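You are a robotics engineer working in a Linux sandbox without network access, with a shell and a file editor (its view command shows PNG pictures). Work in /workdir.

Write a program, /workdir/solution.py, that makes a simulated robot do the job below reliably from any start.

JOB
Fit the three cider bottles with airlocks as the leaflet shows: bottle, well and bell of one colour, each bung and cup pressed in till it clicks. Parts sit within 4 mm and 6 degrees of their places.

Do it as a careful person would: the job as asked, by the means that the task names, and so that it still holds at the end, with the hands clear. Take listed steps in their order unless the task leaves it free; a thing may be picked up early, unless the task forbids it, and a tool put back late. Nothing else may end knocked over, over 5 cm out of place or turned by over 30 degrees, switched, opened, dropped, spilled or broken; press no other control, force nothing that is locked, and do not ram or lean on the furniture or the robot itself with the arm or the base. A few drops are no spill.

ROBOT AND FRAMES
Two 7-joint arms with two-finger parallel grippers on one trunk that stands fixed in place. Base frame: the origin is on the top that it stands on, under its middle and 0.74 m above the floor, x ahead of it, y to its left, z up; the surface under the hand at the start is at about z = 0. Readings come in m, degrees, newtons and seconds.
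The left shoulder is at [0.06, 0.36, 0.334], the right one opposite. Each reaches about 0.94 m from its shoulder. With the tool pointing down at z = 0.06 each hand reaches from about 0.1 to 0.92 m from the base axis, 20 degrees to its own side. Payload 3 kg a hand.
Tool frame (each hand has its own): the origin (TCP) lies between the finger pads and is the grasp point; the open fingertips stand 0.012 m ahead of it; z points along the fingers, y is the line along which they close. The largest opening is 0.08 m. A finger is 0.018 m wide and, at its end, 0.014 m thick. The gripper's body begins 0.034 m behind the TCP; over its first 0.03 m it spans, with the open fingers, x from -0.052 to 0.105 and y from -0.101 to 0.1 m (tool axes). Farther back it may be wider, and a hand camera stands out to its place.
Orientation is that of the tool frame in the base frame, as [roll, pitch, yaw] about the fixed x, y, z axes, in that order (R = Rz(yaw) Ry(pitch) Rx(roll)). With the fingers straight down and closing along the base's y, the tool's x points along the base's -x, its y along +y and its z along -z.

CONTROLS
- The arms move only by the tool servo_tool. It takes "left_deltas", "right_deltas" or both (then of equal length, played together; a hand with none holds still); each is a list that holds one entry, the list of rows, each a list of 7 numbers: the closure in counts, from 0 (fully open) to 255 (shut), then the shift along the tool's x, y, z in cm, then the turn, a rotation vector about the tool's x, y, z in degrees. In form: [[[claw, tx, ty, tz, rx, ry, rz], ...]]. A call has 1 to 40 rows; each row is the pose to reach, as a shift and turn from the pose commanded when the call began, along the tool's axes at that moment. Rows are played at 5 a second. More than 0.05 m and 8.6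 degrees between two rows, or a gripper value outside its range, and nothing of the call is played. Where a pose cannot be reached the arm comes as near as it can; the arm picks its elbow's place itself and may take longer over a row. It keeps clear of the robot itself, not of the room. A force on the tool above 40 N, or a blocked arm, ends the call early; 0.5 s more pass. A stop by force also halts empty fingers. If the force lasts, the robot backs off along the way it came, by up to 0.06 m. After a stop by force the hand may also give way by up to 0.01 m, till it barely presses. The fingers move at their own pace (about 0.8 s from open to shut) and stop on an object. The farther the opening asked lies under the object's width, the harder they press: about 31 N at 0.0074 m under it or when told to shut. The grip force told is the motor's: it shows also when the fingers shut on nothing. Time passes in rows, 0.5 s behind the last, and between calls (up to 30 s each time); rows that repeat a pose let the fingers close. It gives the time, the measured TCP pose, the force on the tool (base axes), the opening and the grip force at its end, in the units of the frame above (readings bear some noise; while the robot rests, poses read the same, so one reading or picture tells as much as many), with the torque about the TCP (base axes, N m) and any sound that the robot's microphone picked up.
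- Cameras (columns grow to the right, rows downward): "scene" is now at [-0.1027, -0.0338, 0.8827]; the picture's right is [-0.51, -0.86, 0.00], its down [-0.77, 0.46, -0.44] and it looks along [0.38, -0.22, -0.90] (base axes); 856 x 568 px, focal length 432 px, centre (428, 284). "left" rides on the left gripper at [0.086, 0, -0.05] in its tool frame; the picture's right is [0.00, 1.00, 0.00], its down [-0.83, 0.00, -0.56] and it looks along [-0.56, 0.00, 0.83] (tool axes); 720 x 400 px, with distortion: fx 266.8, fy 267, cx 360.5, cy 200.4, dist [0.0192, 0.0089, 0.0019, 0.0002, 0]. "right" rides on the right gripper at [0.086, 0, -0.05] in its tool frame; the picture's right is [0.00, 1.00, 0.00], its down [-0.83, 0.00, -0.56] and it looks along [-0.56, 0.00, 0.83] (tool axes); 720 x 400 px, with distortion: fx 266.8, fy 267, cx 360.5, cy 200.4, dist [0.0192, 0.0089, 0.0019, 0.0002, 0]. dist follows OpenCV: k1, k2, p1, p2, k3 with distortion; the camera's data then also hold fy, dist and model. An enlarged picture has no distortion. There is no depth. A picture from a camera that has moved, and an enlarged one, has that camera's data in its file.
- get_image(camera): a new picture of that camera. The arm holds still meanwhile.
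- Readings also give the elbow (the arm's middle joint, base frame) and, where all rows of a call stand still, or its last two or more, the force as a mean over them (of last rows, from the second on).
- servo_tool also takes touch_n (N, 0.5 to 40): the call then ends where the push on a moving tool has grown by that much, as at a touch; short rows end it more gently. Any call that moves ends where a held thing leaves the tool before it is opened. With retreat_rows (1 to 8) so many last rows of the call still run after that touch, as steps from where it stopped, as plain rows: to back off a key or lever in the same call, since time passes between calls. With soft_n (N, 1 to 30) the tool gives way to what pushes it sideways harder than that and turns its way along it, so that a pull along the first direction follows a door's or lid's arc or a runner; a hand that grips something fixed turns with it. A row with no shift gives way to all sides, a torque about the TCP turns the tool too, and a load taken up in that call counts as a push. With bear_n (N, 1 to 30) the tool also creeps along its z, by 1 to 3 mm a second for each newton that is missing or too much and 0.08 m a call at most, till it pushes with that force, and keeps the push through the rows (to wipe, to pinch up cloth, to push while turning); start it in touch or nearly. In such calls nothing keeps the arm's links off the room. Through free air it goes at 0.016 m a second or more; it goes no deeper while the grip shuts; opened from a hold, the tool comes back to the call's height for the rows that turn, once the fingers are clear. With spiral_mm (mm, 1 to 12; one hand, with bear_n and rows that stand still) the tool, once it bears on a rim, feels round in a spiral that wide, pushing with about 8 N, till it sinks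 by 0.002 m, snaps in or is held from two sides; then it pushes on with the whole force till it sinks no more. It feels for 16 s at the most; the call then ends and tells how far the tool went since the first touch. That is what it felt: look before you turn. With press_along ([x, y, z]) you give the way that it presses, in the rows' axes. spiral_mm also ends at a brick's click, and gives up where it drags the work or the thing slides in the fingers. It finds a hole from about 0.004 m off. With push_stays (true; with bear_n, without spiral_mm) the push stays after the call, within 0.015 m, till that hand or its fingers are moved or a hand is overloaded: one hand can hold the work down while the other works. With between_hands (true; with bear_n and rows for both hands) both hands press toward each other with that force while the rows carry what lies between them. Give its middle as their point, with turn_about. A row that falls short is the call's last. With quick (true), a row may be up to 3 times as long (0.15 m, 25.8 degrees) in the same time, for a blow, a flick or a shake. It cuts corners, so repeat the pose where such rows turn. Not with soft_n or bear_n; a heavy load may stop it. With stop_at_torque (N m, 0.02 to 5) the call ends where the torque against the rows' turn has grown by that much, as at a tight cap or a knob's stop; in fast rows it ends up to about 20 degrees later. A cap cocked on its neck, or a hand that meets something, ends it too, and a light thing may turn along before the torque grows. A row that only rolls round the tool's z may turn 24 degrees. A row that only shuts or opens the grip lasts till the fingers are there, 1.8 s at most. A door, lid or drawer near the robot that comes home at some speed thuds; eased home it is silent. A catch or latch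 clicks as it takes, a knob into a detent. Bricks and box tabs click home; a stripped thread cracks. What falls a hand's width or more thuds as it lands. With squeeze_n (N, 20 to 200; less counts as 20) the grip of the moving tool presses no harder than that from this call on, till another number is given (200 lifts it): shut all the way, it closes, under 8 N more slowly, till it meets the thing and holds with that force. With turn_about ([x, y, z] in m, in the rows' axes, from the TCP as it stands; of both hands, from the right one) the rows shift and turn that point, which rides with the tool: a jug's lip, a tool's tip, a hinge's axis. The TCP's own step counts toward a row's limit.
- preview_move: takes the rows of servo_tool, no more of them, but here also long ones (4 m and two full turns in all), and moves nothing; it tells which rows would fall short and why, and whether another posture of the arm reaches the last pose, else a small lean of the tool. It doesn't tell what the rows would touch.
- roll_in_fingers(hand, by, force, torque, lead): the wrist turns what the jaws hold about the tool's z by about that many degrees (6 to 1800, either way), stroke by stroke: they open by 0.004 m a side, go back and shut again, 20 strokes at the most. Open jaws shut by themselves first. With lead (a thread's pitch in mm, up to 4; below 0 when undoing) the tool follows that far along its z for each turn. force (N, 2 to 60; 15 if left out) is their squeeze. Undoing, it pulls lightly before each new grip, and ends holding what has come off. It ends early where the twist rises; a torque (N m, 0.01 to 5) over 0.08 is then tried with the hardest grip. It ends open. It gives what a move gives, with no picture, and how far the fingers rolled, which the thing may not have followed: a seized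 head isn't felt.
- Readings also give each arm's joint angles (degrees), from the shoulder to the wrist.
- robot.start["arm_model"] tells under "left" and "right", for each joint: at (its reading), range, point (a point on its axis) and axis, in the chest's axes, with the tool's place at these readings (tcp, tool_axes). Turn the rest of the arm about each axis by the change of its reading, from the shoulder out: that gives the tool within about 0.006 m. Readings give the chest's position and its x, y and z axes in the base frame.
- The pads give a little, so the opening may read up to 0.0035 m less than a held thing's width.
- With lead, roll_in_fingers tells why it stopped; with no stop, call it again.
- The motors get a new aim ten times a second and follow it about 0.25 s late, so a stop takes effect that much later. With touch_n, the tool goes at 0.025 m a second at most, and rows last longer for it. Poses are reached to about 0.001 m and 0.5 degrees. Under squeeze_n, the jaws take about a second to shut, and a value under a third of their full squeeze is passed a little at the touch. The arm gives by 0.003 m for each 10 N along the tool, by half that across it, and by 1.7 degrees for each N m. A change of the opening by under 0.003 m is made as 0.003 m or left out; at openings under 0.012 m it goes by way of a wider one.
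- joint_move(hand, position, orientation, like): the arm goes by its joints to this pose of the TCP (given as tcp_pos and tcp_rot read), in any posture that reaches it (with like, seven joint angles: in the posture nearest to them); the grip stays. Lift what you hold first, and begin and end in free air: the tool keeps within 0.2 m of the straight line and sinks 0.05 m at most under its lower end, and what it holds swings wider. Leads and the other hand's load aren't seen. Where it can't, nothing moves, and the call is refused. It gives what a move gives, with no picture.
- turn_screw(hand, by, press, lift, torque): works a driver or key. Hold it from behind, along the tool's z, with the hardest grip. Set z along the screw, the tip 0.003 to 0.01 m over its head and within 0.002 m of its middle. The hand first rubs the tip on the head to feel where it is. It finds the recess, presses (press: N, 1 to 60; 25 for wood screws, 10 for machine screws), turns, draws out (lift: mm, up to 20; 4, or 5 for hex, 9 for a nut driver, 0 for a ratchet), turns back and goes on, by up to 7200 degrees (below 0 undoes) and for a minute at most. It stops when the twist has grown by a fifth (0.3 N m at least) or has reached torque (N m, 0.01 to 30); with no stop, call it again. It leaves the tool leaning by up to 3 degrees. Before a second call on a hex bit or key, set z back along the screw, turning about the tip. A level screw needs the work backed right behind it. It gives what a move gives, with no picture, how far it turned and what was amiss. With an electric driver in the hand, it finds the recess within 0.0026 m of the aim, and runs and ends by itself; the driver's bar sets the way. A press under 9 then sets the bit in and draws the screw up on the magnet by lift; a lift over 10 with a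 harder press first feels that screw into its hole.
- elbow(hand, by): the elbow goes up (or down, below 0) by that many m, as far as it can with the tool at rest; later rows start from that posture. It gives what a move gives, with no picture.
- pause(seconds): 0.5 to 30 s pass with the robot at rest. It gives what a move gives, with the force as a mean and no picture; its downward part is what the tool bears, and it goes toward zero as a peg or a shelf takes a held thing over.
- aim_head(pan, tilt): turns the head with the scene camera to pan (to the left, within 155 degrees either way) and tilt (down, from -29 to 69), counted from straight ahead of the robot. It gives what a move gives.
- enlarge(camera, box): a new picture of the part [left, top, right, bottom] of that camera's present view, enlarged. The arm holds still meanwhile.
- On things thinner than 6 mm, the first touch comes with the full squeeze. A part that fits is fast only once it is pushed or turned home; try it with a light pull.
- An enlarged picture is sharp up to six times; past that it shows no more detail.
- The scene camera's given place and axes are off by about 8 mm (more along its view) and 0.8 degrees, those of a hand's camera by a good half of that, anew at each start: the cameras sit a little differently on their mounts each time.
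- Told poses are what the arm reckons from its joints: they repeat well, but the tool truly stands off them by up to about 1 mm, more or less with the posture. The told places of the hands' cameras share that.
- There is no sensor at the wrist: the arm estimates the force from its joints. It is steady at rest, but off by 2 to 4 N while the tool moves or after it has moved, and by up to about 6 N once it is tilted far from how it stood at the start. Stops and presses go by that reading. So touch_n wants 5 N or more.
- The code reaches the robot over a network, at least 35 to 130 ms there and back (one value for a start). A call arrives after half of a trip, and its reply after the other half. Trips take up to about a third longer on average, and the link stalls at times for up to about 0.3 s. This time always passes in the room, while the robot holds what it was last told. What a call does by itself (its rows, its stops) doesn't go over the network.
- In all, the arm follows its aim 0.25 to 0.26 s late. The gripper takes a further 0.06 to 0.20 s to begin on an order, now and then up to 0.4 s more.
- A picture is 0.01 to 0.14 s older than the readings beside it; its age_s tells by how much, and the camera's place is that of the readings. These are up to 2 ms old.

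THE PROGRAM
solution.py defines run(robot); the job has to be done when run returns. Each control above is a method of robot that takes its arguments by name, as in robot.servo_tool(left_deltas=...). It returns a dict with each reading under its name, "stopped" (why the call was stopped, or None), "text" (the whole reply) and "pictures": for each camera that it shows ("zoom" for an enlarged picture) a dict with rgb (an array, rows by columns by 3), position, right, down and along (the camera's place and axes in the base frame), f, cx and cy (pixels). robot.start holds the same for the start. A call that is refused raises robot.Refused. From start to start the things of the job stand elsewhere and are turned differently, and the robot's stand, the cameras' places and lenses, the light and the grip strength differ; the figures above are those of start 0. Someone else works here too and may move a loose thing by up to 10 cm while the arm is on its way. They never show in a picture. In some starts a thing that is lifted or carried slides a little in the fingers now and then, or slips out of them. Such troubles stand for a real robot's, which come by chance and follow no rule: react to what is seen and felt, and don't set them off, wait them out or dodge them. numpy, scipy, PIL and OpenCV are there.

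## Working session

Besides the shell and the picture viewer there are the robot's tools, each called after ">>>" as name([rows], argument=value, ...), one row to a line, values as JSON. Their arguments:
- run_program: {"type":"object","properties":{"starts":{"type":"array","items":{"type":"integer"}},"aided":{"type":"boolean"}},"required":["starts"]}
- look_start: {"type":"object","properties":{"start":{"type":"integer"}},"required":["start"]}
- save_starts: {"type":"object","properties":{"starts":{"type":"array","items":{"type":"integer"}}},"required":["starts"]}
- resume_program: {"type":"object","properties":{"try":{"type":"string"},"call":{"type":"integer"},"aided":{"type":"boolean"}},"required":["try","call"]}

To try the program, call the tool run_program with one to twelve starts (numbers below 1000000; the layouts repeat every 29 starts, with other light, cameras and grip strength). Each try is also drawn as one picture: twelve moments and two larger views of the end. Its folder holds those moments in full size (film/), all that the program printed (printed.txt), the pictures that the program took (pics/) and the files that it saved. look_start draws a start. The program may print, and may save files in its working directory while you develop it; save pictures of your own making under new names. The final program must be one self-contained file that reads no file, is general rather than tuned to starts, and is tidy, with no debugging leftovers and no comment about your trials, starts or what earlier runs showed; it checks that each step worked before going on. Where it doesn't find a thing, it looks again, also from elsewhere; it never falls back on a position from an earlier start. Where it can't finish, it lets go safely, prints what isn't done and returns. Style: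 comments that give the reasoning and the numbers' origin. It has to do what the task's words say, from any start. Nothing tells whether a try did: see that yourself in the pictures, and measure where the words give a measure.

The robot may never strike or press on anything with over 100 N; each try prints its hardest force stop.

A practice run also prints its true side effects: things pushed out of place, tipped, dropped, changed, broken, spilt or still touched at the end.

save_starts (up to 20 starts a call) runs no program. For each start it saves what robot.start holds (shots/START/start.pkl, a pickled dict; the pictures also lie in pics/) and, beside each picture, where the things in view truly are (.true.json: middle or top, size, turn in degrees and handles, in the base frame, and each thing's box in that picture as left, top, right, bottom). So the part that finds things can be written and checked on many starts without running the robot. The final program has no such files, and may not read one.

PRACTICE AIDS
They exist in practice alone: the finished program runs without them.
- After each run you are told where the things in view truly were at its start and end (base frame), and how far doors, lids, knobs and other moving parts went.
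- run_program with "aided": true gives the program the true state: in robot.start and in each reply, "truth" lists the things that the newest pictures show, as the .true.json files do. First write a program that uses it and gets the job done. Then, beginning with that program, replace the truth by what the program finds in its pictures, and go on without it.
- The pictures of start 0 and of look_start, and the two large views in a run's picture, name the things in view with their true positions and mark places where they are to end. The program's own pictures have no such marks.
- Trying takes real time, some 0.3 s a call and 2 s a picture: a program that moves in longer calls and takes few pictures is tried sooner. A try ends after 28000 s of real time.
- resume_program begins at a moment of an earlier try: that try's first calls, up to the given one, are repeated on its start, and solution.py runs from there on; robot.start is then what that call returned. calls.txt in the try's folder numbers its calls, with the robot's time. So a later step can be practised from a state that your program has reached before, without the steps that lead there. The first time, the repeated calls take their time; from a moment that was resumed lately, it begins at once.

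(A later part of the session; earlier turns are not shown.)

```bash
cd /workdir; cat src/g_job.py
```

```text
# ---------------------------------------------------------------- the job
# Where things may stand while they are not yet seen: bottles anywhere, the leaflet at the far side.
SOLIDS["unseen"] = [at(Prism([(0, 0), (800, 0), (800, 270), (500, 270), (420, 170), (0, 170)], 2400))]
UNSEEN = Thing("unseen", np.eye(4))
WHOLE = (0, 0, WIDTH, HEIGHT)
PRESS = 30  # N: more than the 25 N that a push fit may need, less than the 40 N at which the robot stops
# This near its seat, a part has found its hole: a push fit is then 6 mm in, a bottle 18 mm.
ENTERED = {"bottle": 0.012, "bung": 0.009, "cup": 0.009, "bell": 0.005}
AWKWARD = 7.0  # a move that costs more than this is made in two, by way of a free spot, if that can be done
DESPERATE = 12.0  # a move that costs this much is so cramped, or has failed so often, that a push may do better
# How a part may have shifted in the fingers: along the tool's x and z (m), and about its y (degrees).
SLIPS = ([(0.006 * math.cos(a), 0.006 * math.sin(a), 0) for a in np.arange(8) * math.pi / 4]
         + [(0.012, 0, 0), (-0.012, 0, 0), (0, 0.012, 0)] + [(0, 0, a) for a in (-40, -25, -12, 12, 25, 40)])


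class Job:
    def __init__(self, robot):
        readings = dict(robot.start)
        self.robot, self.table = robot, None
        self.arms = {side: Arm(robot, side, readings) for side in SIDES}
        self.active = self.arms["left"]
        self.failed = {side: [] for side in SIDES}  # tool poses that have gone wrong
        self.passed = []  # places of parts near the rack that may stay there while the bottles go in

    # ------------------------------------------------------------ moving about
    def other(self, arm):
        return self.arms[SIDES[1 - SIDES.index(arm.side)]]

    def scope(self, arm):
        other, table = self.other(arm), self.table
        things = table.fixed + table.parts if table else [*FEET, UNSEEN]
        if table and not arm.load:
            things += list(table.suspects().values()) + [UNSEEN] * (table.step == "bottle" and table.lacking())
        return Scope(arm.side, things, Balls(body_balls(other.side, other.q, other.hand)), self.failed[arm.side])

    def scopes(self, table):
        """For planning: each arm's scope with the other one parked."""
        return [Scope(side, table.fixed + table.parts, Balls(body_balls(other, PARKED, hand_balls(FULL_OPEN))),
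                      self.failed[side], 0.3 * (side != self.active.side)) for side, other in (SIDES, SIDES[::-1])]

    def go(self, arm, *goals):
        """Takes the arm round the obstacles to the first of the postures to which there is a way, with a
        bottle that is upright kept so. Returns that posture's number."""
        upright = arm.load.axis if arm.load and arm.load.kind == "bottle" and not arm.carried.toppled else None
        for number, goal in enumerate(goals):
            route = self.scope(arm).route(arm.q, goal, arm.hand, bool(arm.load), upright)
            if route:
                for posture in route:
                    arm.swing(posture)
                return number
        raise Trouble(f"no way is found for the {arm.side} arm")

    def park(self, arm):
        if travel(arm.q, PARKED) > 15:
            self.go(arm, PARKED)

    def use(self, arm):
        """Parks the other arm, so that this one has the table to itself."""
        self.park(self.other(arm))
        self.active = arm

    # ------------------------------------------------------------ looking
    def look(self, arm, box=WHOLE, depth=np.inf):
        """A view with the robot's own body blanked out, as far as that lies within depth of the camera."""
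        body = np.concatenate([POST.balls] + [body_balls(a.side, a.q, hand_balls(a.opening))
                                              for a in self.arms.values()])
        near = np.linalg.norm(body[:, :3] - (arm.T @ CAMERA)[:3, 3], axis=1) - body[:, 3] < depth
        return View(arm.picture(box), arm, body[near])

    def look_at(self, arm, point, radius):
        return self.look(arm, arm.box_round(point, radius), np.linalg.norm(point - (arm.T @ CAMERA)[:3, 3]) + radius)

    def aim_camera(self, arm, eye, target, roll=0, spread=30):
        """Brings the arm's camera to the eye, turned within spread of the roll. Tells whether it could."""
        self.use(arm)
        rolls, scope = roll + np.arange(-spread, spread + 1, 15), self.scope(arm)
        T = looking(eye, target, rolls)
        index, cost, (q,) = scope.reach(T)
        cost = cost + abs(rolls[index] - roll) / spread + travel(q, arm.q) / 150
        cost = cost + shortfall(scope.hand_gap(T, arm.hand)[index], 0.02, 0.04)
        if np.isfinite(cost).any():
            self.go(arm, *q[np.argsort(cost)[:min(3, np.isfinite(cost).sum())]])
        return np.isfinite(cost).any()

    def overlook(self, target, eye):
        """Views of the stretch of table round the target, by whichever arm can bring its camera to the eye."""
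        arms = sorted(self.arms.values(), key=lambda a: abs(BASE[a.side][1] - eye[1]) - 0.3 * (a is self.active))
        # Near the wall or the robot, the camera may have to stay back toward the middle and look slantwise.
        for share, arm in itertools.product((0, 0.3, 0.6), arms):
            if self.aim_camera(arm, eye + [share * (0.35 - eye[0]), 0, 0], target, spread=120):
                return [self.look(arm), self.look_at(arm, target, 0.12)]
        return []

    def survey(self):
        """Finds the rack, sets both cameras by it, and finds everything else."""
        left, right = self.arms.values()
        found = None
        for y in (0.05, 0.3, -0.2):
            if not found and self.aim_camera(left, [0.3, y, 0.58], [0.28, y, 0]):
                views = [self.look(left)]
                left.grey = right.grey = grey_of(views[0])
                found = find_wells(views[0], [0.3, y], (0.25, 0.6))
        if not found:
            raise Trouble("the rack is not to be seen")
        rack, colours = found
        middle = rack.centre
        # From 0.58 m up, two stands for each arm cover the table. Two more, turned a quarter either way above
        # the rack, tell a camera's shift on its mount from its turn.
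        for arm, way in ((left, 1), (right, -1)):
            first = len(views)
            for x, y in ((0.24, middle[1] + 0.38 * way), (0.36, middle[1] + 0.13 * way)):
                if self.aim_camera(arm, [x, y, 0.58], [0.28, y, 0]):
                    views += [self.look(arm, box) for box in (WHOLE, (180, 0, 540, 200), (180, 100, 540, 300))]
                    arm.grey = grey_of(views[first])
            for roll in (-75, 75):
                if self.aim_camera(arm, middle + turn(UP, -roll) @ [0.06, 0, 0.34], middle, roll, 45):
                    views.append(self.look_at(arm, middle, 0.17))
        rack = calibrate(rack, views)
        self.table = Table(rack, colours, *(self.spot_flat(find, rack, views) for find in (find_leaflet, find_board)))
        self.table.search(views, [0.3, middle[1]], (0.32, 0.64))

    def spot_flat(self, find, rack, views):
        """The leaflet or the board. While it is not found, views from other stands are added."""
        for stand in (None, (0.2, 0.0), (0.4, -0.3), (0.4, 0.3)):
            if stand:
                x, y = stand[0], rack.centre[1] + stand[1]
                views += self.overlook(np.array([0.37, y, 0]), np.array([x, y, 0.6]))
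            thing, support = find([view for view in views if view.wide], rack)
            if support > 0.42:
                return fit(thing, views, (0.0012, 0.0007), STANDING)[0]
        raise Trouble("the leaflet or the board is not to be seen")

    def hunt(self, near, twist):
        """Looks for missing parts until they are found: on the seats and near the given place first, then along
        the foot of the leaflet, which hides pale cups from the survey, then over the whole table. Each place
        is seen from two sides, which the twist (degrees) turns from one hunt to the next."""
        table = self.table
        if near is not None:
            self.recount(near)
        places = [] if near is None else [near * [1, 1, 0]]
        places += [apply(table.leaflet.T, [-0.12, y, 0]) for y in (0.1, -0.1)]
        places += [apply(table.rack.T, [x, y, 0]) for xs in ((0.13, -0.1), (0.4,)) for y in (-0.17, -0.5, 0.17, 0.5)
                   for x in xs]
        for place in places:
            if table.missing():
                views = [view for offset in ([0.05, 0.07, 0.42], [0.02, -0.07, 0.46])
                         for view in self.overlook(place, place + turn(UP, twist) @ offset)]
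                table.follow(views)
                table.search(views, place, (0.2, 0.3), upset=True)
        self.recount()

    def recount(self, near=None):
        """A part may have dropped onto a seat: onto one near where it was lost or, if it is nowhere else, onto any."""
        for colour, part in self.table.suspects().items():
            if colour in self.table.suspects() and (near is None or math.dist(near[:2], part.centre[:2]) < 0.06):
                self.table.seated[part.kind, colour] = part
                with contextlib.suppress(Trouble):
                    self.confirm(part.kind, colour)

    def relocate(self, part, views, afresh=False):
        """Finds the part anew in close views, and puts what lies right beside it in its true place. It is
        enough that its lines are still where they were; afresh, other ways to lie are weighed even so."""
        table = self.table
        table.loose.remove(part)
        lines = np.concatenate([np.linspace(view.eye, part.centre, 12) for view in views])
        screens = [thing for thing in table.fixed + table.parts if thing.distance(lines).min() < part.size[0] / 2]
        found, support = refine(part, views, table.fixed, screens)
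        shown, whole = (sum(len(Contour(part, view, others).points) for view in views) for others in (screens, ()))
        if shown < 0.35 * whole and not afresh:
            found = part  # so little of it shows from here that the earlier views tell more
        elif afresh or support < TRACKED[part.kind]:
            guesser = standing if part.kind == "bottle" else guesses
            other, score = table.identify(part.kind, part.colour, views, part.centre, guesser, found)
            if score > SURE[part.kind] and table.admits(other):
                found = other
            elif support < TRACKED[part.kind]:
                raise Trouble(f"the {part} is no longer where it was", part.centre)
        for things, play in ((table.loose, 4), (table.fixed, 0.5)):
            for k, thing in enumerate(things):
                if thing.kind not in ("rack", "foot") and thing.distance(found.centre[None])[0] < 0.06:
                    seen, support = fit(thing, views, (0.0015, 0.0007), (0.002, 0.002, 0.0002, 0.1, 0.1, play), [found])
                    things[k] = seen if support > 0.4 else thing
        table.loose.append(found)
        return found

    def held(self, arm, view):
        """Measures how the part sits in the fingers, which squash a bung to their opening. It is taken to be
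        about as it was grasped, unless the view bears out a slip clearly better: both a greater share of its
        lines and more of them, since a part that is guessed half out of sight gets a good share cheaply."""
        squash = np.clip((arm.opening + 0.001) / arm.hold.width, 0.75, 1) if arm.load.kind == "bung" else 1
        to_base = arm.T @ np.diag([1, squash, 1, 1])
        fits = []
        for x, z, degrees in [(0, 0, 0)] + SLIPS:
            guess = arm.load.moved(to_base @ nudged(arm.hold.T, np.array([x, 0, z, 0, math.radians(degrees), 0]), PAD * UP))
            fits.append(fit(guess, [view], (0.002, 0.001, 0.0005), (0.0012, 0.0004, 0.0012, 0.7, 3, 0.7),
                            axes=arm.T[:3, :3]))
        evidence = [len(Contour(part, view).points) * (1.5 * support - 0.5) for part, support in fits]
        palm, least = apply(arm.T, PALM_BALLS[:, :3]), max(fits[0][1] + 0.08, HELD[arm.load.kind])
        slips = [k for k, (part, support) in enumerate(fits) if support > least and evidence[k] > evidence[0] + 15
                 and (part.distance(palm) - PALM_BALLS[:, 3]).min() > -0.003]
        T = np.linalg.inv(to_base) @ fits[max(slips, key=evidence.__getitem__, default=0)][0].T
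        arm.load = arm.load.moved(swung(arm.hold.T, T[:3, 2], T[:3, 3]))
        if slips:
            arm.hold = arm.hold._replace(T=arm.load.T)

    def look_in_hand(self, arm, beyond=0.0):
        """Measures the held part in a view that reaches that far beyond its foot, and returns the view."""
        part = arm.carried
        view = self.look_at(arm, part.centre - part.axis * beyond / 2, (part.size[2] + beyond) / 2 + 0.015)
        self.held(arm, view)
        return view

    # ------------------------------------------------------------ picking up
    def pick(self, arm, part, stance):
        """Closes in on the part, looking at it from three distances, since it may be moved meanwhile."""
        self.use(arm)
        arm.grip(stance.opening)
        self.go(arm, stance.back)
        T, views, entry = stance.T, [], arm.T
        try:
            for back, radius in ((BACK, 0.08), (0.035, 0.05), (0.0, 0.045)):
                if views:
                    arm.creep(shifted(T, -back * T[:3, 2]), TOUCH + 4 * (back > 0))
                views = views[-1:] + [self.look_at(arm, part.centre, radius + part.size[2] / 4)]
                before, part = part, self.relocate(part, views[-1:], afresh=len(views) == 1)
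                if len(views) > 1 and np.linalg.norm(part.centre - before.centre) < 0.006:
                    part = self.relocate(part, views)
                T, opening = self.reaim(arm, part, stance.hold, T, 0.004 if back == 0 else 0.02)
                if back and abs(opening - arm.opening) > 0.004:
                    arm.grip(opening)
            if np.linalg.norm(T[:3, 3] - arm.T[:3, 3]) > 0.0015:
                arm.creep(T, TOUCH)
            if not arm.close_on(stance.hold):
                arm.grip(opening)
                raise Trouble(f"the fingers did not close on the {part} as they should")
        except Trouble:
            arm.glide(shifted(arm.T, min((entry[:3, 3] - arm.T[:3, 3]) @ T[:3, 2], 0) * T[:3, 2]))
            raise
        self.table.loose.remove(part)
        # Along the line in which they close, the pads have set it as planned.
        T = np.linalg.inv(arm.T) @ part.T
        T[1] = stance.hold.T[1]
        arm.hold = stance.hold._replace(T=swung(stance.hold.T, T[:3, 2], T[:3, 3]))
        arm.load = part.moved(arm.hold.T)
        return part

    def reaim(self, arm, part, hold, T, allowed):
        """The grasp, and its opening, that is most like the tool pose T now that the part is seen better."""
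        poses, cost, opening = picking(self.scope(arm).without(part), hold, part, 2)
        turns = np.degrees(Rotation.from_matrix(T[:3, :3].T @ poses[:, :3, :3]).magnitude())
< truncated lines 251-355 >
                arm.press(11, height + entered - 0.002)
            if arm.T[2, 3] - height < entered:
                return True
        return False

    def seat(self, arm, colour):
        """Fits the held part at the well of that colour, in up to three tries."""
        table, kind, clicks = self.table, arm.load.kind, arm.clicks
        for _ in range(3):
            stance = self.carry(arm, table.goal(kind, colour))
            hover, T = arm.T[2, 3], self.line_up(arm, colour)
            if T is not None and self.enter(arm, T):
                break
            arm.rise(hover - arm.T[2, 3])
        else:
            self.failed[arm.side].append(stance.T)
            raise Trouble(f"the {arm.load} does not find its hole")
        if kind in PUSH_FITS and arm.clicks == clicks:
            arm.press(PRESS, T[2, 3] - 0.005)
        table.seated[kind, colour] = self.let_go(arm, max(stance.opening, arm.hold.width + 0.012))
        part = table.seated[kind, colour]
        self.confirm(kind, colour, [self.look_at(arm, part.centre, part.radius + 0.02)], arm.clicks > clicks)

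    def proud(self, kind, colour, views, clicked=False):
        """By how much a fitted part stands proud of its seat, or None if the views do not show it there. It is
        sought over the seat and where the hand left it. After a click, a fainter picture will do."""
        table = self.table
        seat, left = table.seat(kind, colour)[0][:3, 3], table.seated[kind, colour].T[:3, 3]
        fits = [table.measure(kind, colour, views, foot=[x, y, seat[2] + height]) + (height,)
                for x, y, _ in (seat, left) for height in np.arange(0, DEPTHS[kind] + 0.001, 0.005)]
        part, support, _ = max(fits, key=lambda found: found[1] + 0.08 * (found[2] == 0))
        if support < (0.3 if clicked else PRESENT[kind]) or part.colour and colour_match(part, views, []) < 0.4:
            return None
        table.seated[kind, colour] = part
        return part.T[2, 3] - seat[2]

    def side_views(self, target, bearing=0):
        """Views of the stacks from the robot's side and slantwise from above, where nothing hides them."""
        for azimuth, (radius, height) in itertools.product((0, 35, -35), ((0.17, 0.17), (0.12, 0.25))):
            eye = target + turn(UP, bearing + azimuth) @ [-radius, 0, height]
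            for arm in (self.active, self.other(self.active)):
                if self.aim_camera(arm, eye, target, spread=180):
                    return [self.look_at(arm, target, radius) for radius in (0.16, 0.08)]
        return []

    def sight(self, kind, colour, views, clicked):
        """What proud tells from the views or, while that raises a doubt, from up to three other sides."""
        readings = [self.proud(kind, colour, views, clicked)] if views else []
        for bearing in (0, 45, -45):
            if not any(proud is not None and proud < 0.003 for proud in readings):
                views = self.side_views(self.table.seated[kind, colour].centre, bearing)
                readings.append(self.proud(kind, colour, views, clicked))
        return min((proud for proud in readings if proud is not None), default=None)

    def confirm(self, kind, colour, views=(), clicked=False):
        """Makes sure by eye that the part sits on its seat. A push fit that has not clicked is pressed from
        above. What still is not home counts as loose again."""
        table, proud, home = self.table, None, False
        try:
            proud = self.sight(kind, colour, views, clicked)
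            if proud is not None and kind in PUSH_FITS and not clicked:
                proud, clicked = None, self.press_home(kind, colour)
                proud = self.sight(kind, colour, (), clicked)
            home = proud is not None and proud < (0.002 if kind in PUSH_FITS and not clicked else 0.004)
        finally:
            part = table.seated[kind, colour]
            if not home:
                del table.seated[kind, colour]
                table.loose += [] if proud is None else [part]
        if not home:
            raise Trouble(f"the {part} does not sit on its seat", part.centre)

    def press_home(self, kind, colour):
        """Presses a part down with the fingertips, 18 mm apart so that they bear on a bung's top as well as
        on a cup's rim. Tells whether it clicked."""
        part, seat = self.table.seated[kind, colour], self.table.seat(kind, colour)[0]
        hold = Hold(pose(turn([0, 1, 0], 180), (part.size[2] + TIP) * UP), 0.018, 0)
        options = []
        for scope in self.scopes(self.table):
            scope = scope.without(part)
            options += [(stance.cost + scope.delay, scope.side, stance)
                        for stance in stances(scope, hold, *picking(scope, hold, part), 0.02)]
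        if not options:
            return False
        _, side, stance = min(options, key=lambda option: option[0])
        arm = self.arms[side]
        self.use(arm)
        arm.grip(hold.width)
        self.go(arm, stance.back)
        clicks, floor = arm.clicks, stance.T[2, 3] - (part.T[2, 3] - seat[2, 3]) - 0.004
        arm.creep(shifted(stance.T, 0.012 * UP))
        arm.rise(floor - arm.T[2, 3], 0.003, touch_n=TOUCH)
        arm.press(PRESS, floor)
        felt = arm.T[2, 3] > floor + 0.0005
        arm.rise(BACK)
        if not felt and arm.clicks == clicks:
            raise Trouble(f"no {kind} is felt on its seat", part.centre)
        return arm.clicks > clicks

    def transfer(self, move, colour=None):
        """Picks a part and fits it at the well of that colour or, with no colour, takes it to the move's goal."""
        arm = self.arms[move.side]
        if move.part is FINGERS:
            return self.rake(arm, move)
        try:
            part = self.pick(arm, move.part, move.pick)
        except Trouble:
            self.failed[arm.side].append(move.pick.T)
            raise
        try:
            arm.rise(LIFT[part.kind])
            self.look_in_hand(arm)
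            if colour:
                self.seat(arm, colour)
            elif move.goal.pushed:
                self.rake(arm, move, part.T)
            else:
                self.set_down(arm, move.goal)
        except Trouble:
            if arm.load:
                self.failed[arm.side] += [move.pick.T, move.place.T]
                arm.rise(0.04)
                self.put_away(arm, part.T)
            raise

    # ------------------------------------------------------------ deciding what to do next
    def direct_move(self, table, part, colours, bound=np.inf):
        """The best move of the part to its seat at one of those wells, and that well's colour."""
        best, grasps = (None, None), Grasps(self.scopes(table), part, HOLDS)
        for colour in [colour for colour in colours if part.colour in (None, colour)]:
            move = grasps.best_move(table.goal(part.kind, colour), bound)
            if move:
                best, bound = (move, colour), move.cost
        return best

    def prospect(self, part, T):
        """What it will cost to seat the part from the pose T when its turn comes."""
        table = self.table.foreseen(part, T)
        colours = [colour for colour in table.vacant(part.kind) if part.colour in (None, colour)]
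        move, _ = self.direct_move(table, table.loose[-1], colours[-1:], 2 * AWKWARD)
        return move.cost if move else np.inf

    def move_aside(self, part):
        """The best move of the part to a free spot, from which it can be seated well; and both costs summed."""
        best, bound, grasps = None, np.inf, Grasps(self.scopes(self.table), part, ALL_HOLDS)
        for spot in self.table.free_spots(part):
            for tilts in SET_DOWN[part.kind]:
                move = grasps.best_move(rest_goal(part, spot, tilts), bound - 1.5)
                if move:
                    # After a pinch, a second move with a firm hold is better than a long way.
                    worst = AWKWARD - 2 if move.pick.hold.pinch else 3 * AWKWARD
                    cost = move.cost + min(self.prospect(part, move.place.T @ move.place.hold.T), worst)
                    if cost < bound:
                        best, bound = move, cost
            if best and bound < best.cost + 3:
                break
        return best, bound

    def make_room(self, part):
        """A move of the neighbour that keeps the hands from the part, or None."""
        table = self.table
        near = sorted((p for p in table.loose if p is not part), key=lambda p: p.distance(part.centre[None])[0])[:4]
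        for count in range(len(near) + 1):
            if Grasps(self.scopes(table.without(near[:count])), part, ALL_HOLDS).exist():
                return next((move for move, _ in map(self.move_aside, near[:count][::-1]) if move), None)
        return None

    def raking(self, part):
        """A move that pushes the part to a roomier place, or None. The shut fingers do that if the hand has room;
        else a cup or a bell serves as a stick: a cup's wide mouth keeps a round part before it best."""
        table, scopes, moves, patience = self.table, self.scopes(self.table), [], 40
        sticks = [Grasps(scopes, stick, HOLDS) for stick in table.loose
                  if stick.kind in ("cup", "bell") and stick is not part]
        for sweep in table.shifts(part) if part.kind != "bottle" or part.toppled else ():
            goal = table.push_goal(FINGERS, 0, part, sweep)
            for scope in scopes if goal else ():
                moves += [Move(stance.cost + scope.delay, scope.side, FINGERS, goal, stance, stance)
                          for stance in stances(scope, SHUT, *placing(scope, SHUT, goal), goal.rise, goal.sweep)[:1]]
            for flip, grasps in itertools.product((180, 0), sticks):
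                bound = min([move.cost for move in moves] + [DESPERATE])
                goal = patience and bound > AWKWARD and table.push_goal(grasps.part, flip, part, sweep)
                if goal:
                    moves, patience = moves + list(filter(None, [grasps.best_move(goal, bound)])), patience - 1
            if any(move.cost < AWKWARD for move in moves):
                break
        return min(moves, key=lambda move: move.cost, default=None)

    def clear_rack(self):
        """A move of a part that lies in a well or would be walled in by the bottles, or None."""
        table = self.table
        room = {part: min(table.room(part, colour) for colour in table.vacant("bottle"))
                for part in table.loose if part.kind != "bottle"}
        for part in sorted(room, key=room.get):
            in_well = table.in_well(part)
            if in_well or all(np.linalg.norm(part.centre - place) > 0.01 for place in self.passed):
                later = np.inf if in_well else self.prospect(part, part.T)
                move, cost = self.move_aside(part) if later > AWKWARD - 2 else (None, np.inf)
                if move and cost - move.cost < later - 2:
                    return move
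                move = later > 2 * AWKWARD and self.make_room(part)
                if move:
                    return move
                if in_well:
                    raise self.doubt([part], f"no way is found to take the {part} out of the rack")
                self.passed.append(part.centre)
        return None

    def next_move(self, kind):
        """The move that seats one more part of that kind, and its well's colour; or a move toward that."""
        table = self.table
        move = kind == "bottle" and self.clear_rack()
        if move:
            return move, None
        parts, colours = [p for p in table.loose if p.kind == kind], table.vacant(kind)
        parts = [p for p in parts if p.toppled] or parts  # it may lie in the way of the others
        # A cup is held from the side, and the middle bottle is best reached while its neighbours are bare.
        if kind == "cup" and table.colours[1] in colours:
            colours = [table.colours[1]]
        best = None, None
        for part in parts:
            found = self.direct_move(table, part, colours, best[0].cost if best[0] else np.inf)
            best = found if found[0] else best
        if best[0] and best[0].cost < AWKWARD:
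            return best
        move, cost = min(map(self.move_aside, parts), key=lambda found: found[1])
        if best[0] and not cost < best[0].cost + 2:
            return best
        move = move or next(filter(None, map(self.make_room, parts)), None)
        if not move or move.cost > DESPERATE:
            move = next(filter(None, map(self.raking, parts)), move)
        if not move:
            raise self.doubt(parts, f"no way is found to take a {kind}")
        return move, None

    def doubt(self, parts, text):
        """The parts may have been seen wrongly: forgets them, so that they are looked for anew."""
        self.table.loose = [part for part in self.table.loose if part not in parts]
        return Trouble(text, parts[0].centre)

    def inspect(self):
        """Looks over the finished stacks. A bell is the one part that a knock could have taken off its seat."""
        table = self.table
        views = self.side_views(table.seat("bell", table.colours[1])[0][:3, 3])[:1]
        for colour in COLOURS:
            self.confirm("bell", colour, views)

    def work(self):
        """Goes through the leaflet's steps. Each mishap is met by looking and planning anew, and the number
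        of moves is bounded at several times the twelve that the job takes."""
        near, sought, troubles = None, [], 0
        for _ in range(60):
            try:
                if not self.table:
                    self.survey()
                table = self.table
                if not table.step:
                    return self.inspect()
                if table.missing() != sought or table.lacking():
                    self.hunt(near, 50 * troubles)
                    sought = table.missing()
                if table.lacking():
                    troubles += 4  # a hunt in vain takes as long as several other mishaps
                    raise Trouble(f"a {table.step} is not to be found", near)
                if table.step:
                    self.transfer(*self.next_move(table.step))
            except Trouble as trouble:
                print(f"Trying anew: {trouble}.")
                near, troubles = trouble.near, troubles + 1
                if troubles > 25:
                    break
        return None

    def run(self):
        self.work()
        for arm in (self.active, self.other(self.active)):
            try:
                self.park(arm)
            except Trouble as trouble:
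                print(f"Not parked: {trouble}.")
        undone = [f"{kind} at the {colour} well" for kind in ORDER for colour in COLOURS
                  if not self.table or colour in self.table.vacant(kind)]
        print(f"Not done: {', '.join(undone)}." if undone else "All three bottles are fitted with their airlocks.")
```

```bash
cd /workdir; sed -n 250,357p src/g_job.py; cat tmp/d6.py; cat tmp/state.py; cat runs/030_start318/dev.txt | tail -30 | cut -c1-220
```

```text
        turns = np.degrees(Rotation.from_matrix(T[:3, :3].T @ poses[:, :3, :3]).magnitude())
        k = np.argmin(cost + turns / 6)
        if np.linalg.norm(poses[k, :3, 3] - T[:3, 3]) > allowed or turns[k] > 20 or np.isinf(cost[k]):
            raise Trouble(f"the {part} lies otherwise than planned for")
        return poses[k], opening[k]

    # ------------------------------------------------------------ putting down
    def carry(self, arm, goal):
        """Takes the held part to above the goal, in a stance that suits the way it now sits in the fingers."""
        scope, hold = self.scope(arm), arm.hold._replace(T=arm.load.T)
        options = stances(scope, hold, *placing(scope, hold, goal), goal.rise, goal.sweep)
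        options = sorted(options, key=lambda option: option.cost + travel(option.above, arm.q) / 250)[:6]
        return options[self.go(arm, *(option.above for option in options))]

    def let_go(self, arm, opening):
        """Opens, and backs the hand off along its fingers. Returns the part as it was left."""
        part, arm.load = arm.carried, None
        arm.grip(opening)
        arm.glide(shifted(arm.T, -BACK * arm.T[:3, 2]), 0.015)
        return part

    def bring_down(self, arm, goal):
        """Takes the held part to 20 mm over the goal. Returns the stance, and the tool pose that has it there."""
        stance = self.carry(arm, goal)
        self.look_in_hand(arm)
        drop = lowest(arm.carried) - lowest(arm.load.moved(stance.T @ stance.hold.T))
        T = shifted(stance.T, (arm.T[2, 3] - drop - stance.T[2, 3]) * UP)
        arm.creep(shifted(T, 0.02 * UP))
        return stance, T

    def set_down(self, arm, goal):
        stance, T = self.bring_down(arm, goal)
        arm.glide(shifted(T, -0.002 * UP), 0.003, touch_n=TOUCH)
        if arm.T[2, 3] - T[2, 3] > 0.014:
            raise Trouble(f"the {arm.load} meets something before it is down")
        part = self.let_go(arm, stance.opening + 0.006)
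        self.table.loose.append(part)
        self.relocate(part, [self.look_at(arm, part.centre, 0.08)], afresh=True)

    def rake(self, arm, move, origin=None):
        """Pushes a part with the shut fingers, or with the held part, which it then puts away; and finds the pushed
        one again. What lies about weighs little, so a push that can be felt means a jam, and ends the sweep."""
        goal, T = move.goal, move.place.T
        if arm.load:
            T = self.bring_down(arm, goal)[1]
        else:
            self.use(arm)
            arm.grip(0)
            self.go(arm, move.place.above)
        self.failed[arm.side].append(T)  # if another push is needed, it had better be a different one
        self.table.loose.remove(goal.pushed)
        with contextlib.suppress(Trouble):
            arm.creep(T, TOUCH)
            arm.glide(shifted(T, goal.sweep), 0.003, touch_n=TOUCH + 4)
        near = goal.pushed.centre + (arm.T[:3, 3] - T[:3, 3]) * [1, 1, 0]
        arm.rise(T[2, 3] + goal.rise - arm.T[2, 3])
        if arm.load:
            self.put_away(arm, origin)
        self.hunt(near, 0)

    def put_away(self, arm, origin):
        """Frees the hand: the part goes to a free spot, or back to the pose origin."""
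        part = arm.carried
        free = self.table.free_spots(part, [arm.side])
        goals = [rest_goal(part, spot, tilts) for tilts in SET_DOWN[part.kind] for spot in free]
        for goal in goals + [Goal(spun(origin), LIFT[part.kind])]:
            try:
                return self.set_down(arm, goal)
            except Trouble:
                if not arm.load:
                    raise
        # With no way to anywhere, it is lowered where it is till it rests on something.
        for drop in np.diff(np.r_[0:lowest(arm.carried):0.1, lowest(arm.carried)]):
            if arm.rise(-drop, 0.003, touch_n=TOUCH)["stopped"]:
                break
        raise Trouble(f"the {part} had to be left where it was", self.let_go(arm, arm.hold.width + 0.012).centre)

    # ------------------------------------------------------------ fitting
    def line_up(self, arm, colour):
        """Brings the held part to just above its seat and returns the tool pose that seats it; or None if the
        part has turned so far in the fingers that the hand needs another stance. Part and base are
        measured in one picture, so that most of the camera's error drops out."""
        table, kind = self.table, arm.load.kind
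        for clear in (0.01, 0.006):
            view = self.look_in_hand(arm, 0.05)
            base = table.seat(kind, colour)[1]
            if base:
                seen, support = table.measure(base.kind, colour, [view], arm.carried)
                table.seated[base.kind, colour] = seen if support > 0.3 else base
            if angle_between(arm.carried.axis, UP) > 8:
                return None
            T = aligned(arm.T, arm.load.T, table.seat(kind, colour)[0])
            arm.creep(shifted(T, (DEPTHS[kind] + clear) * UP))
        return T

    def enter(self, arm, T):
        """Lowers the held part toward the tool pose T till it bears, and feels round for the hole if it has
        met the rim. Tells whether it is in."""
        height, entered = T[2, 3], ENTERED[arm.load.kind]
        for feel in (False, True):
            if feel:
                arm.stay(bear_n=10, spiral_mm=5, press_along=(arm.T[:3, :3].T @ -UP).tolist())
                T = shifted(arm.T, (height - arm.T[2, 3]) * UP)
            arm.glide(shifted(T, -0.005 * UP), 0.003, touch_n=TOUCH)
            # A touch may be no more than a rub on the way in, which a gentle push overcomes.
            if entered - 0.001 < arm.T[2, 3] - height < 0.018:
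                arm.press(11, height + entered - 0.002)
            if arm.T[2, 3] - height < entered:
from d1 import *
import state,rec
S=state.snaps('029_start313'); n=[s['n'] for s in S if 'no way' in s['tag']][0]
s=[s for s in S if any(a[0]=='bell' and a[1][0,3]>.6 for a in s['loose'])]; print([x['n'] for x in s])
bell=[Thing(*a) for a in s[0]['loose'] if a[1][0,3]>.6][0]
j0=state.load('029_start313',n,K); t=j0.table; t.loose.append(bell); print(bell.centre,bell.axis,t.leaflet.distance(apply(bell.T,SKINS['bell'])).min())
j=t35.J(t); t0=time.time(); g=Grasps(j.scopes(t),bell,ALL_HOLDS); ok=[k for k in range(len(g.holds)) if np.isfinite(g.room(k)[1]).any()]
print(len(g.holds),'room',len(ok),'picks',sum(bool(g.picks(k,s)) for k in ok for s in g.scopes),time.time()-t0, apply(t.leaflet.T,[[.096,-.21,0],[-.096,-.21,0]]))
print([(t35.slant(g.holds[k]),t35.height(g.holds[k]),round(g.holds[k].width,3),round(g.holds[k].cost+g.room(k)[1].min(),1)) for k in ok][:20]); print(t.shifts(bell)[:20])
print(desc(j.raking(bell)),time.time()-t0)
# reach of the hunt's eyes
for x in (.4,.13,-.1):
  for y in (-.17,-.5,.17,.5):
    place=apply(t.rack.T,[x,y,0]); out=[]
    for off in ([0.05, 0.07, 0.42], [0.02, -0.07, 0.46]):
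        eye=place+off
        for share in (0,.3,.6,9):
            T=looking(eye+[share*(.35-eye[0]),0,0],place,np.arange(-120,121,15)); ok=False
            for sc in j.scopes(t):
                index,cost,_=sc.reach(T); ok|=np.isfinite(cost+shortfall(sc.hand_gap(T,hand_balls(.05))[index],.02,.04)).any()
            if ok: break
        out.append(share)
    print(x,y,out,end='; ')
"""state.py RUN : replay and write snap.pkl;  load(run, n, K) -> Job at that snapshot"""
import sys, os, pickle; sys.path.insert(0,'/workdir/tmp')
import rec, replay, numpy as np
def path(run):
    p=replay.full(run)+'/snap.pkl'
    return p if os.path.exists(p) else '/workdir/tmp/snap_'+os.path.basename(replay.full(run))+'.pkl'
def make(run,stop=None):
    d=replay.full(run); m=replay.module(d+'/solution.py'); m.dev=lambda *a:None
    ns={'pickle':pickle}; exec(open('/workdir/src/dev_snap.py').read(),ns); f=open(path(run),'wb')
    R=replay.Rep(rec.load(d),stop); job=m.Job(R)
    tr=m.Job.transfer
    def t(s,*a): ns['snapshot'](s,R.n,'move',f); return tr(s,*a)
    m.Job.transfer=t; init=m.Trouble.__init__
    def i(s,text,near=None): init(s,text,near); ns['snapshot'](job,R.n,text,f)
    m.Trouble.__init__=i
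    try: job.run()
    except replay.End as e: print(run,e)
def snaps(run):
    f=open(path(run),'rb'); out=[]
    while True:
        try: out.append(pickle.load(f))
        except EOFError: return out
def load(run,n,K,k=0):
    s=[x for x in snaps(run) if x['n']>=n][k]; print('snapshot',s['n'],s['tag'])
    job=K.Job(type('R',(),{'start':s['readings']})); th=lambda a:a and K.Thing(*a)
    F=[th(a) for a in s['fixed']]; t=job.table=K.Table(F[0],s['colours'],F[1],F[2])
    t.loose=[th(a) for a in s['loose']]; t.seated={k:th(v) for k,v in s['seated'].items()}
    job.failed,job.passed,job.active=s['failed'],s['passed'],job.arms[s['active']]
    for side,a in s['arms'].items():
        arm=job.arms[side]; arm.claw,arm.hold,arm.load,arm.mount,arm.grey=a['claw'],a['hold'] and K.Hold(*a['hold']),th(a['load']),a['mount'],a['grey']
    return job
def views(run,job,K,lo,hi):
    L=rec.load(replay.full(run),rgb=False); import glob,cv2
    files=sorted(glob.glob(replay.full(run)+'/pics/*.png'),key=lambda f:int(os.path.basename(f).split('_')[0]))[3:]
    R=dict(L[0][2]); V=[]
    for n,(name,k,r) in enumerate(L[1:],1):
        if not isinstance(r,dict): continue
        fn=[files.pop(0) for c in r['pictures']]
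        if name=='enlarge' and lo<=n<=hi:
            arms={s:K.Arm(None,s,dict(R)) for s in K.SIDES}; a=arms[k['camera']]; a.mount,a.grey=job.arms[a.side].mount,job.arms[a.side].grey
            p=dict(r['pictures']['zoom'],rgb=np.ascontiguousarray(cv2.imread(fn[0])[:,:,::-1]))
            body=np.concatenate([K.POST.balls]+[K.body_balls(b.side,b.q,K.hand_balls(b.opening)) for b in arms.values()])
            if p['f']>1.1*K.FOCAL: body=body[np.linalg.norm(body[:,:3]-(a.T@K.CAMERA)[:3,3],axis=1)-body[:,3]<.25]
            v=K.View(p,a,body); v.n,v.file=n,fn[0]; V.append(v)
        elif name not in('enlarge','preview_move'): R.update(r)
    return V
if __name__=='__main__':
    for r in sys.argv[1:]: make(r)
[686] t=910 hunt missing [] cpu 217
TROUBLE no way is found to take a bell [0.1238 0.0257 0.018 ]
[695] t=928 hunt missing [] cpu 228
TROUBLE no way is found to take a bell [0.124  0.0257 0.018 ]
[703] t=944 hunt missing [] cpu 240
TROUBLE no way is found to take a bell [0.1241 0.0258 0.018 ]
[711] t=961 hunt missing [] cpu 252
TROUBLE no way is found to take a bell [0.1242 0.0258 0.018 ]
[719] t=978 hunt missing [] cpu 264
TROUBLE no way is found to take a bell [0.1241 0.0258 0.018 ]
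[728] t=996 hunt missing [] cpu 276
TROUBLE no way is found to take a bell [0.1242 0.0257 0.0181]
[736] t=1013 hunt missing [] cpu 288
TROUBLE no way is found to take a bell [0.1241 0.026  0.0181]
[744] t=1030 hunt missing [] cpu 301
TROUBLE no way is found to take a bell [0.1239 0.0258 0.018 ]
[754] t=1050 hunt missing [] cpu 313
TROUBLE no way is found to take a bell [0.124  0.0257 0.018 ]
[762] t=1068 hunt missing [] cpu 325
TROUBLE no way is found to take a bell [0.1241 0.0257 0.018 ]
[770] t=1084 hunt missing [] cpu 337
TROUBLE no way is found to take a bell [0.1242 0.0255 0.018 ]
[778] t=1101 hunt missing [] cpu 348
TROUBLE no way is found to take a bell [0.1243 0.0257 0.018 ]
[787] t=1118 hunt missing [] cpu 359
TROUBLE no way is found to take a bell [0.1244 0.0261 0.0181]
[795] t=1135 hunt missing [] cpu 371
TROUBLE no way is found to take a bell [0.1241 0.026  0.0181]
[803] t=1151 hunt missing [] cpu 383
TROUBLE no way is found to take a bell [0.124 0.026 0.018]
```

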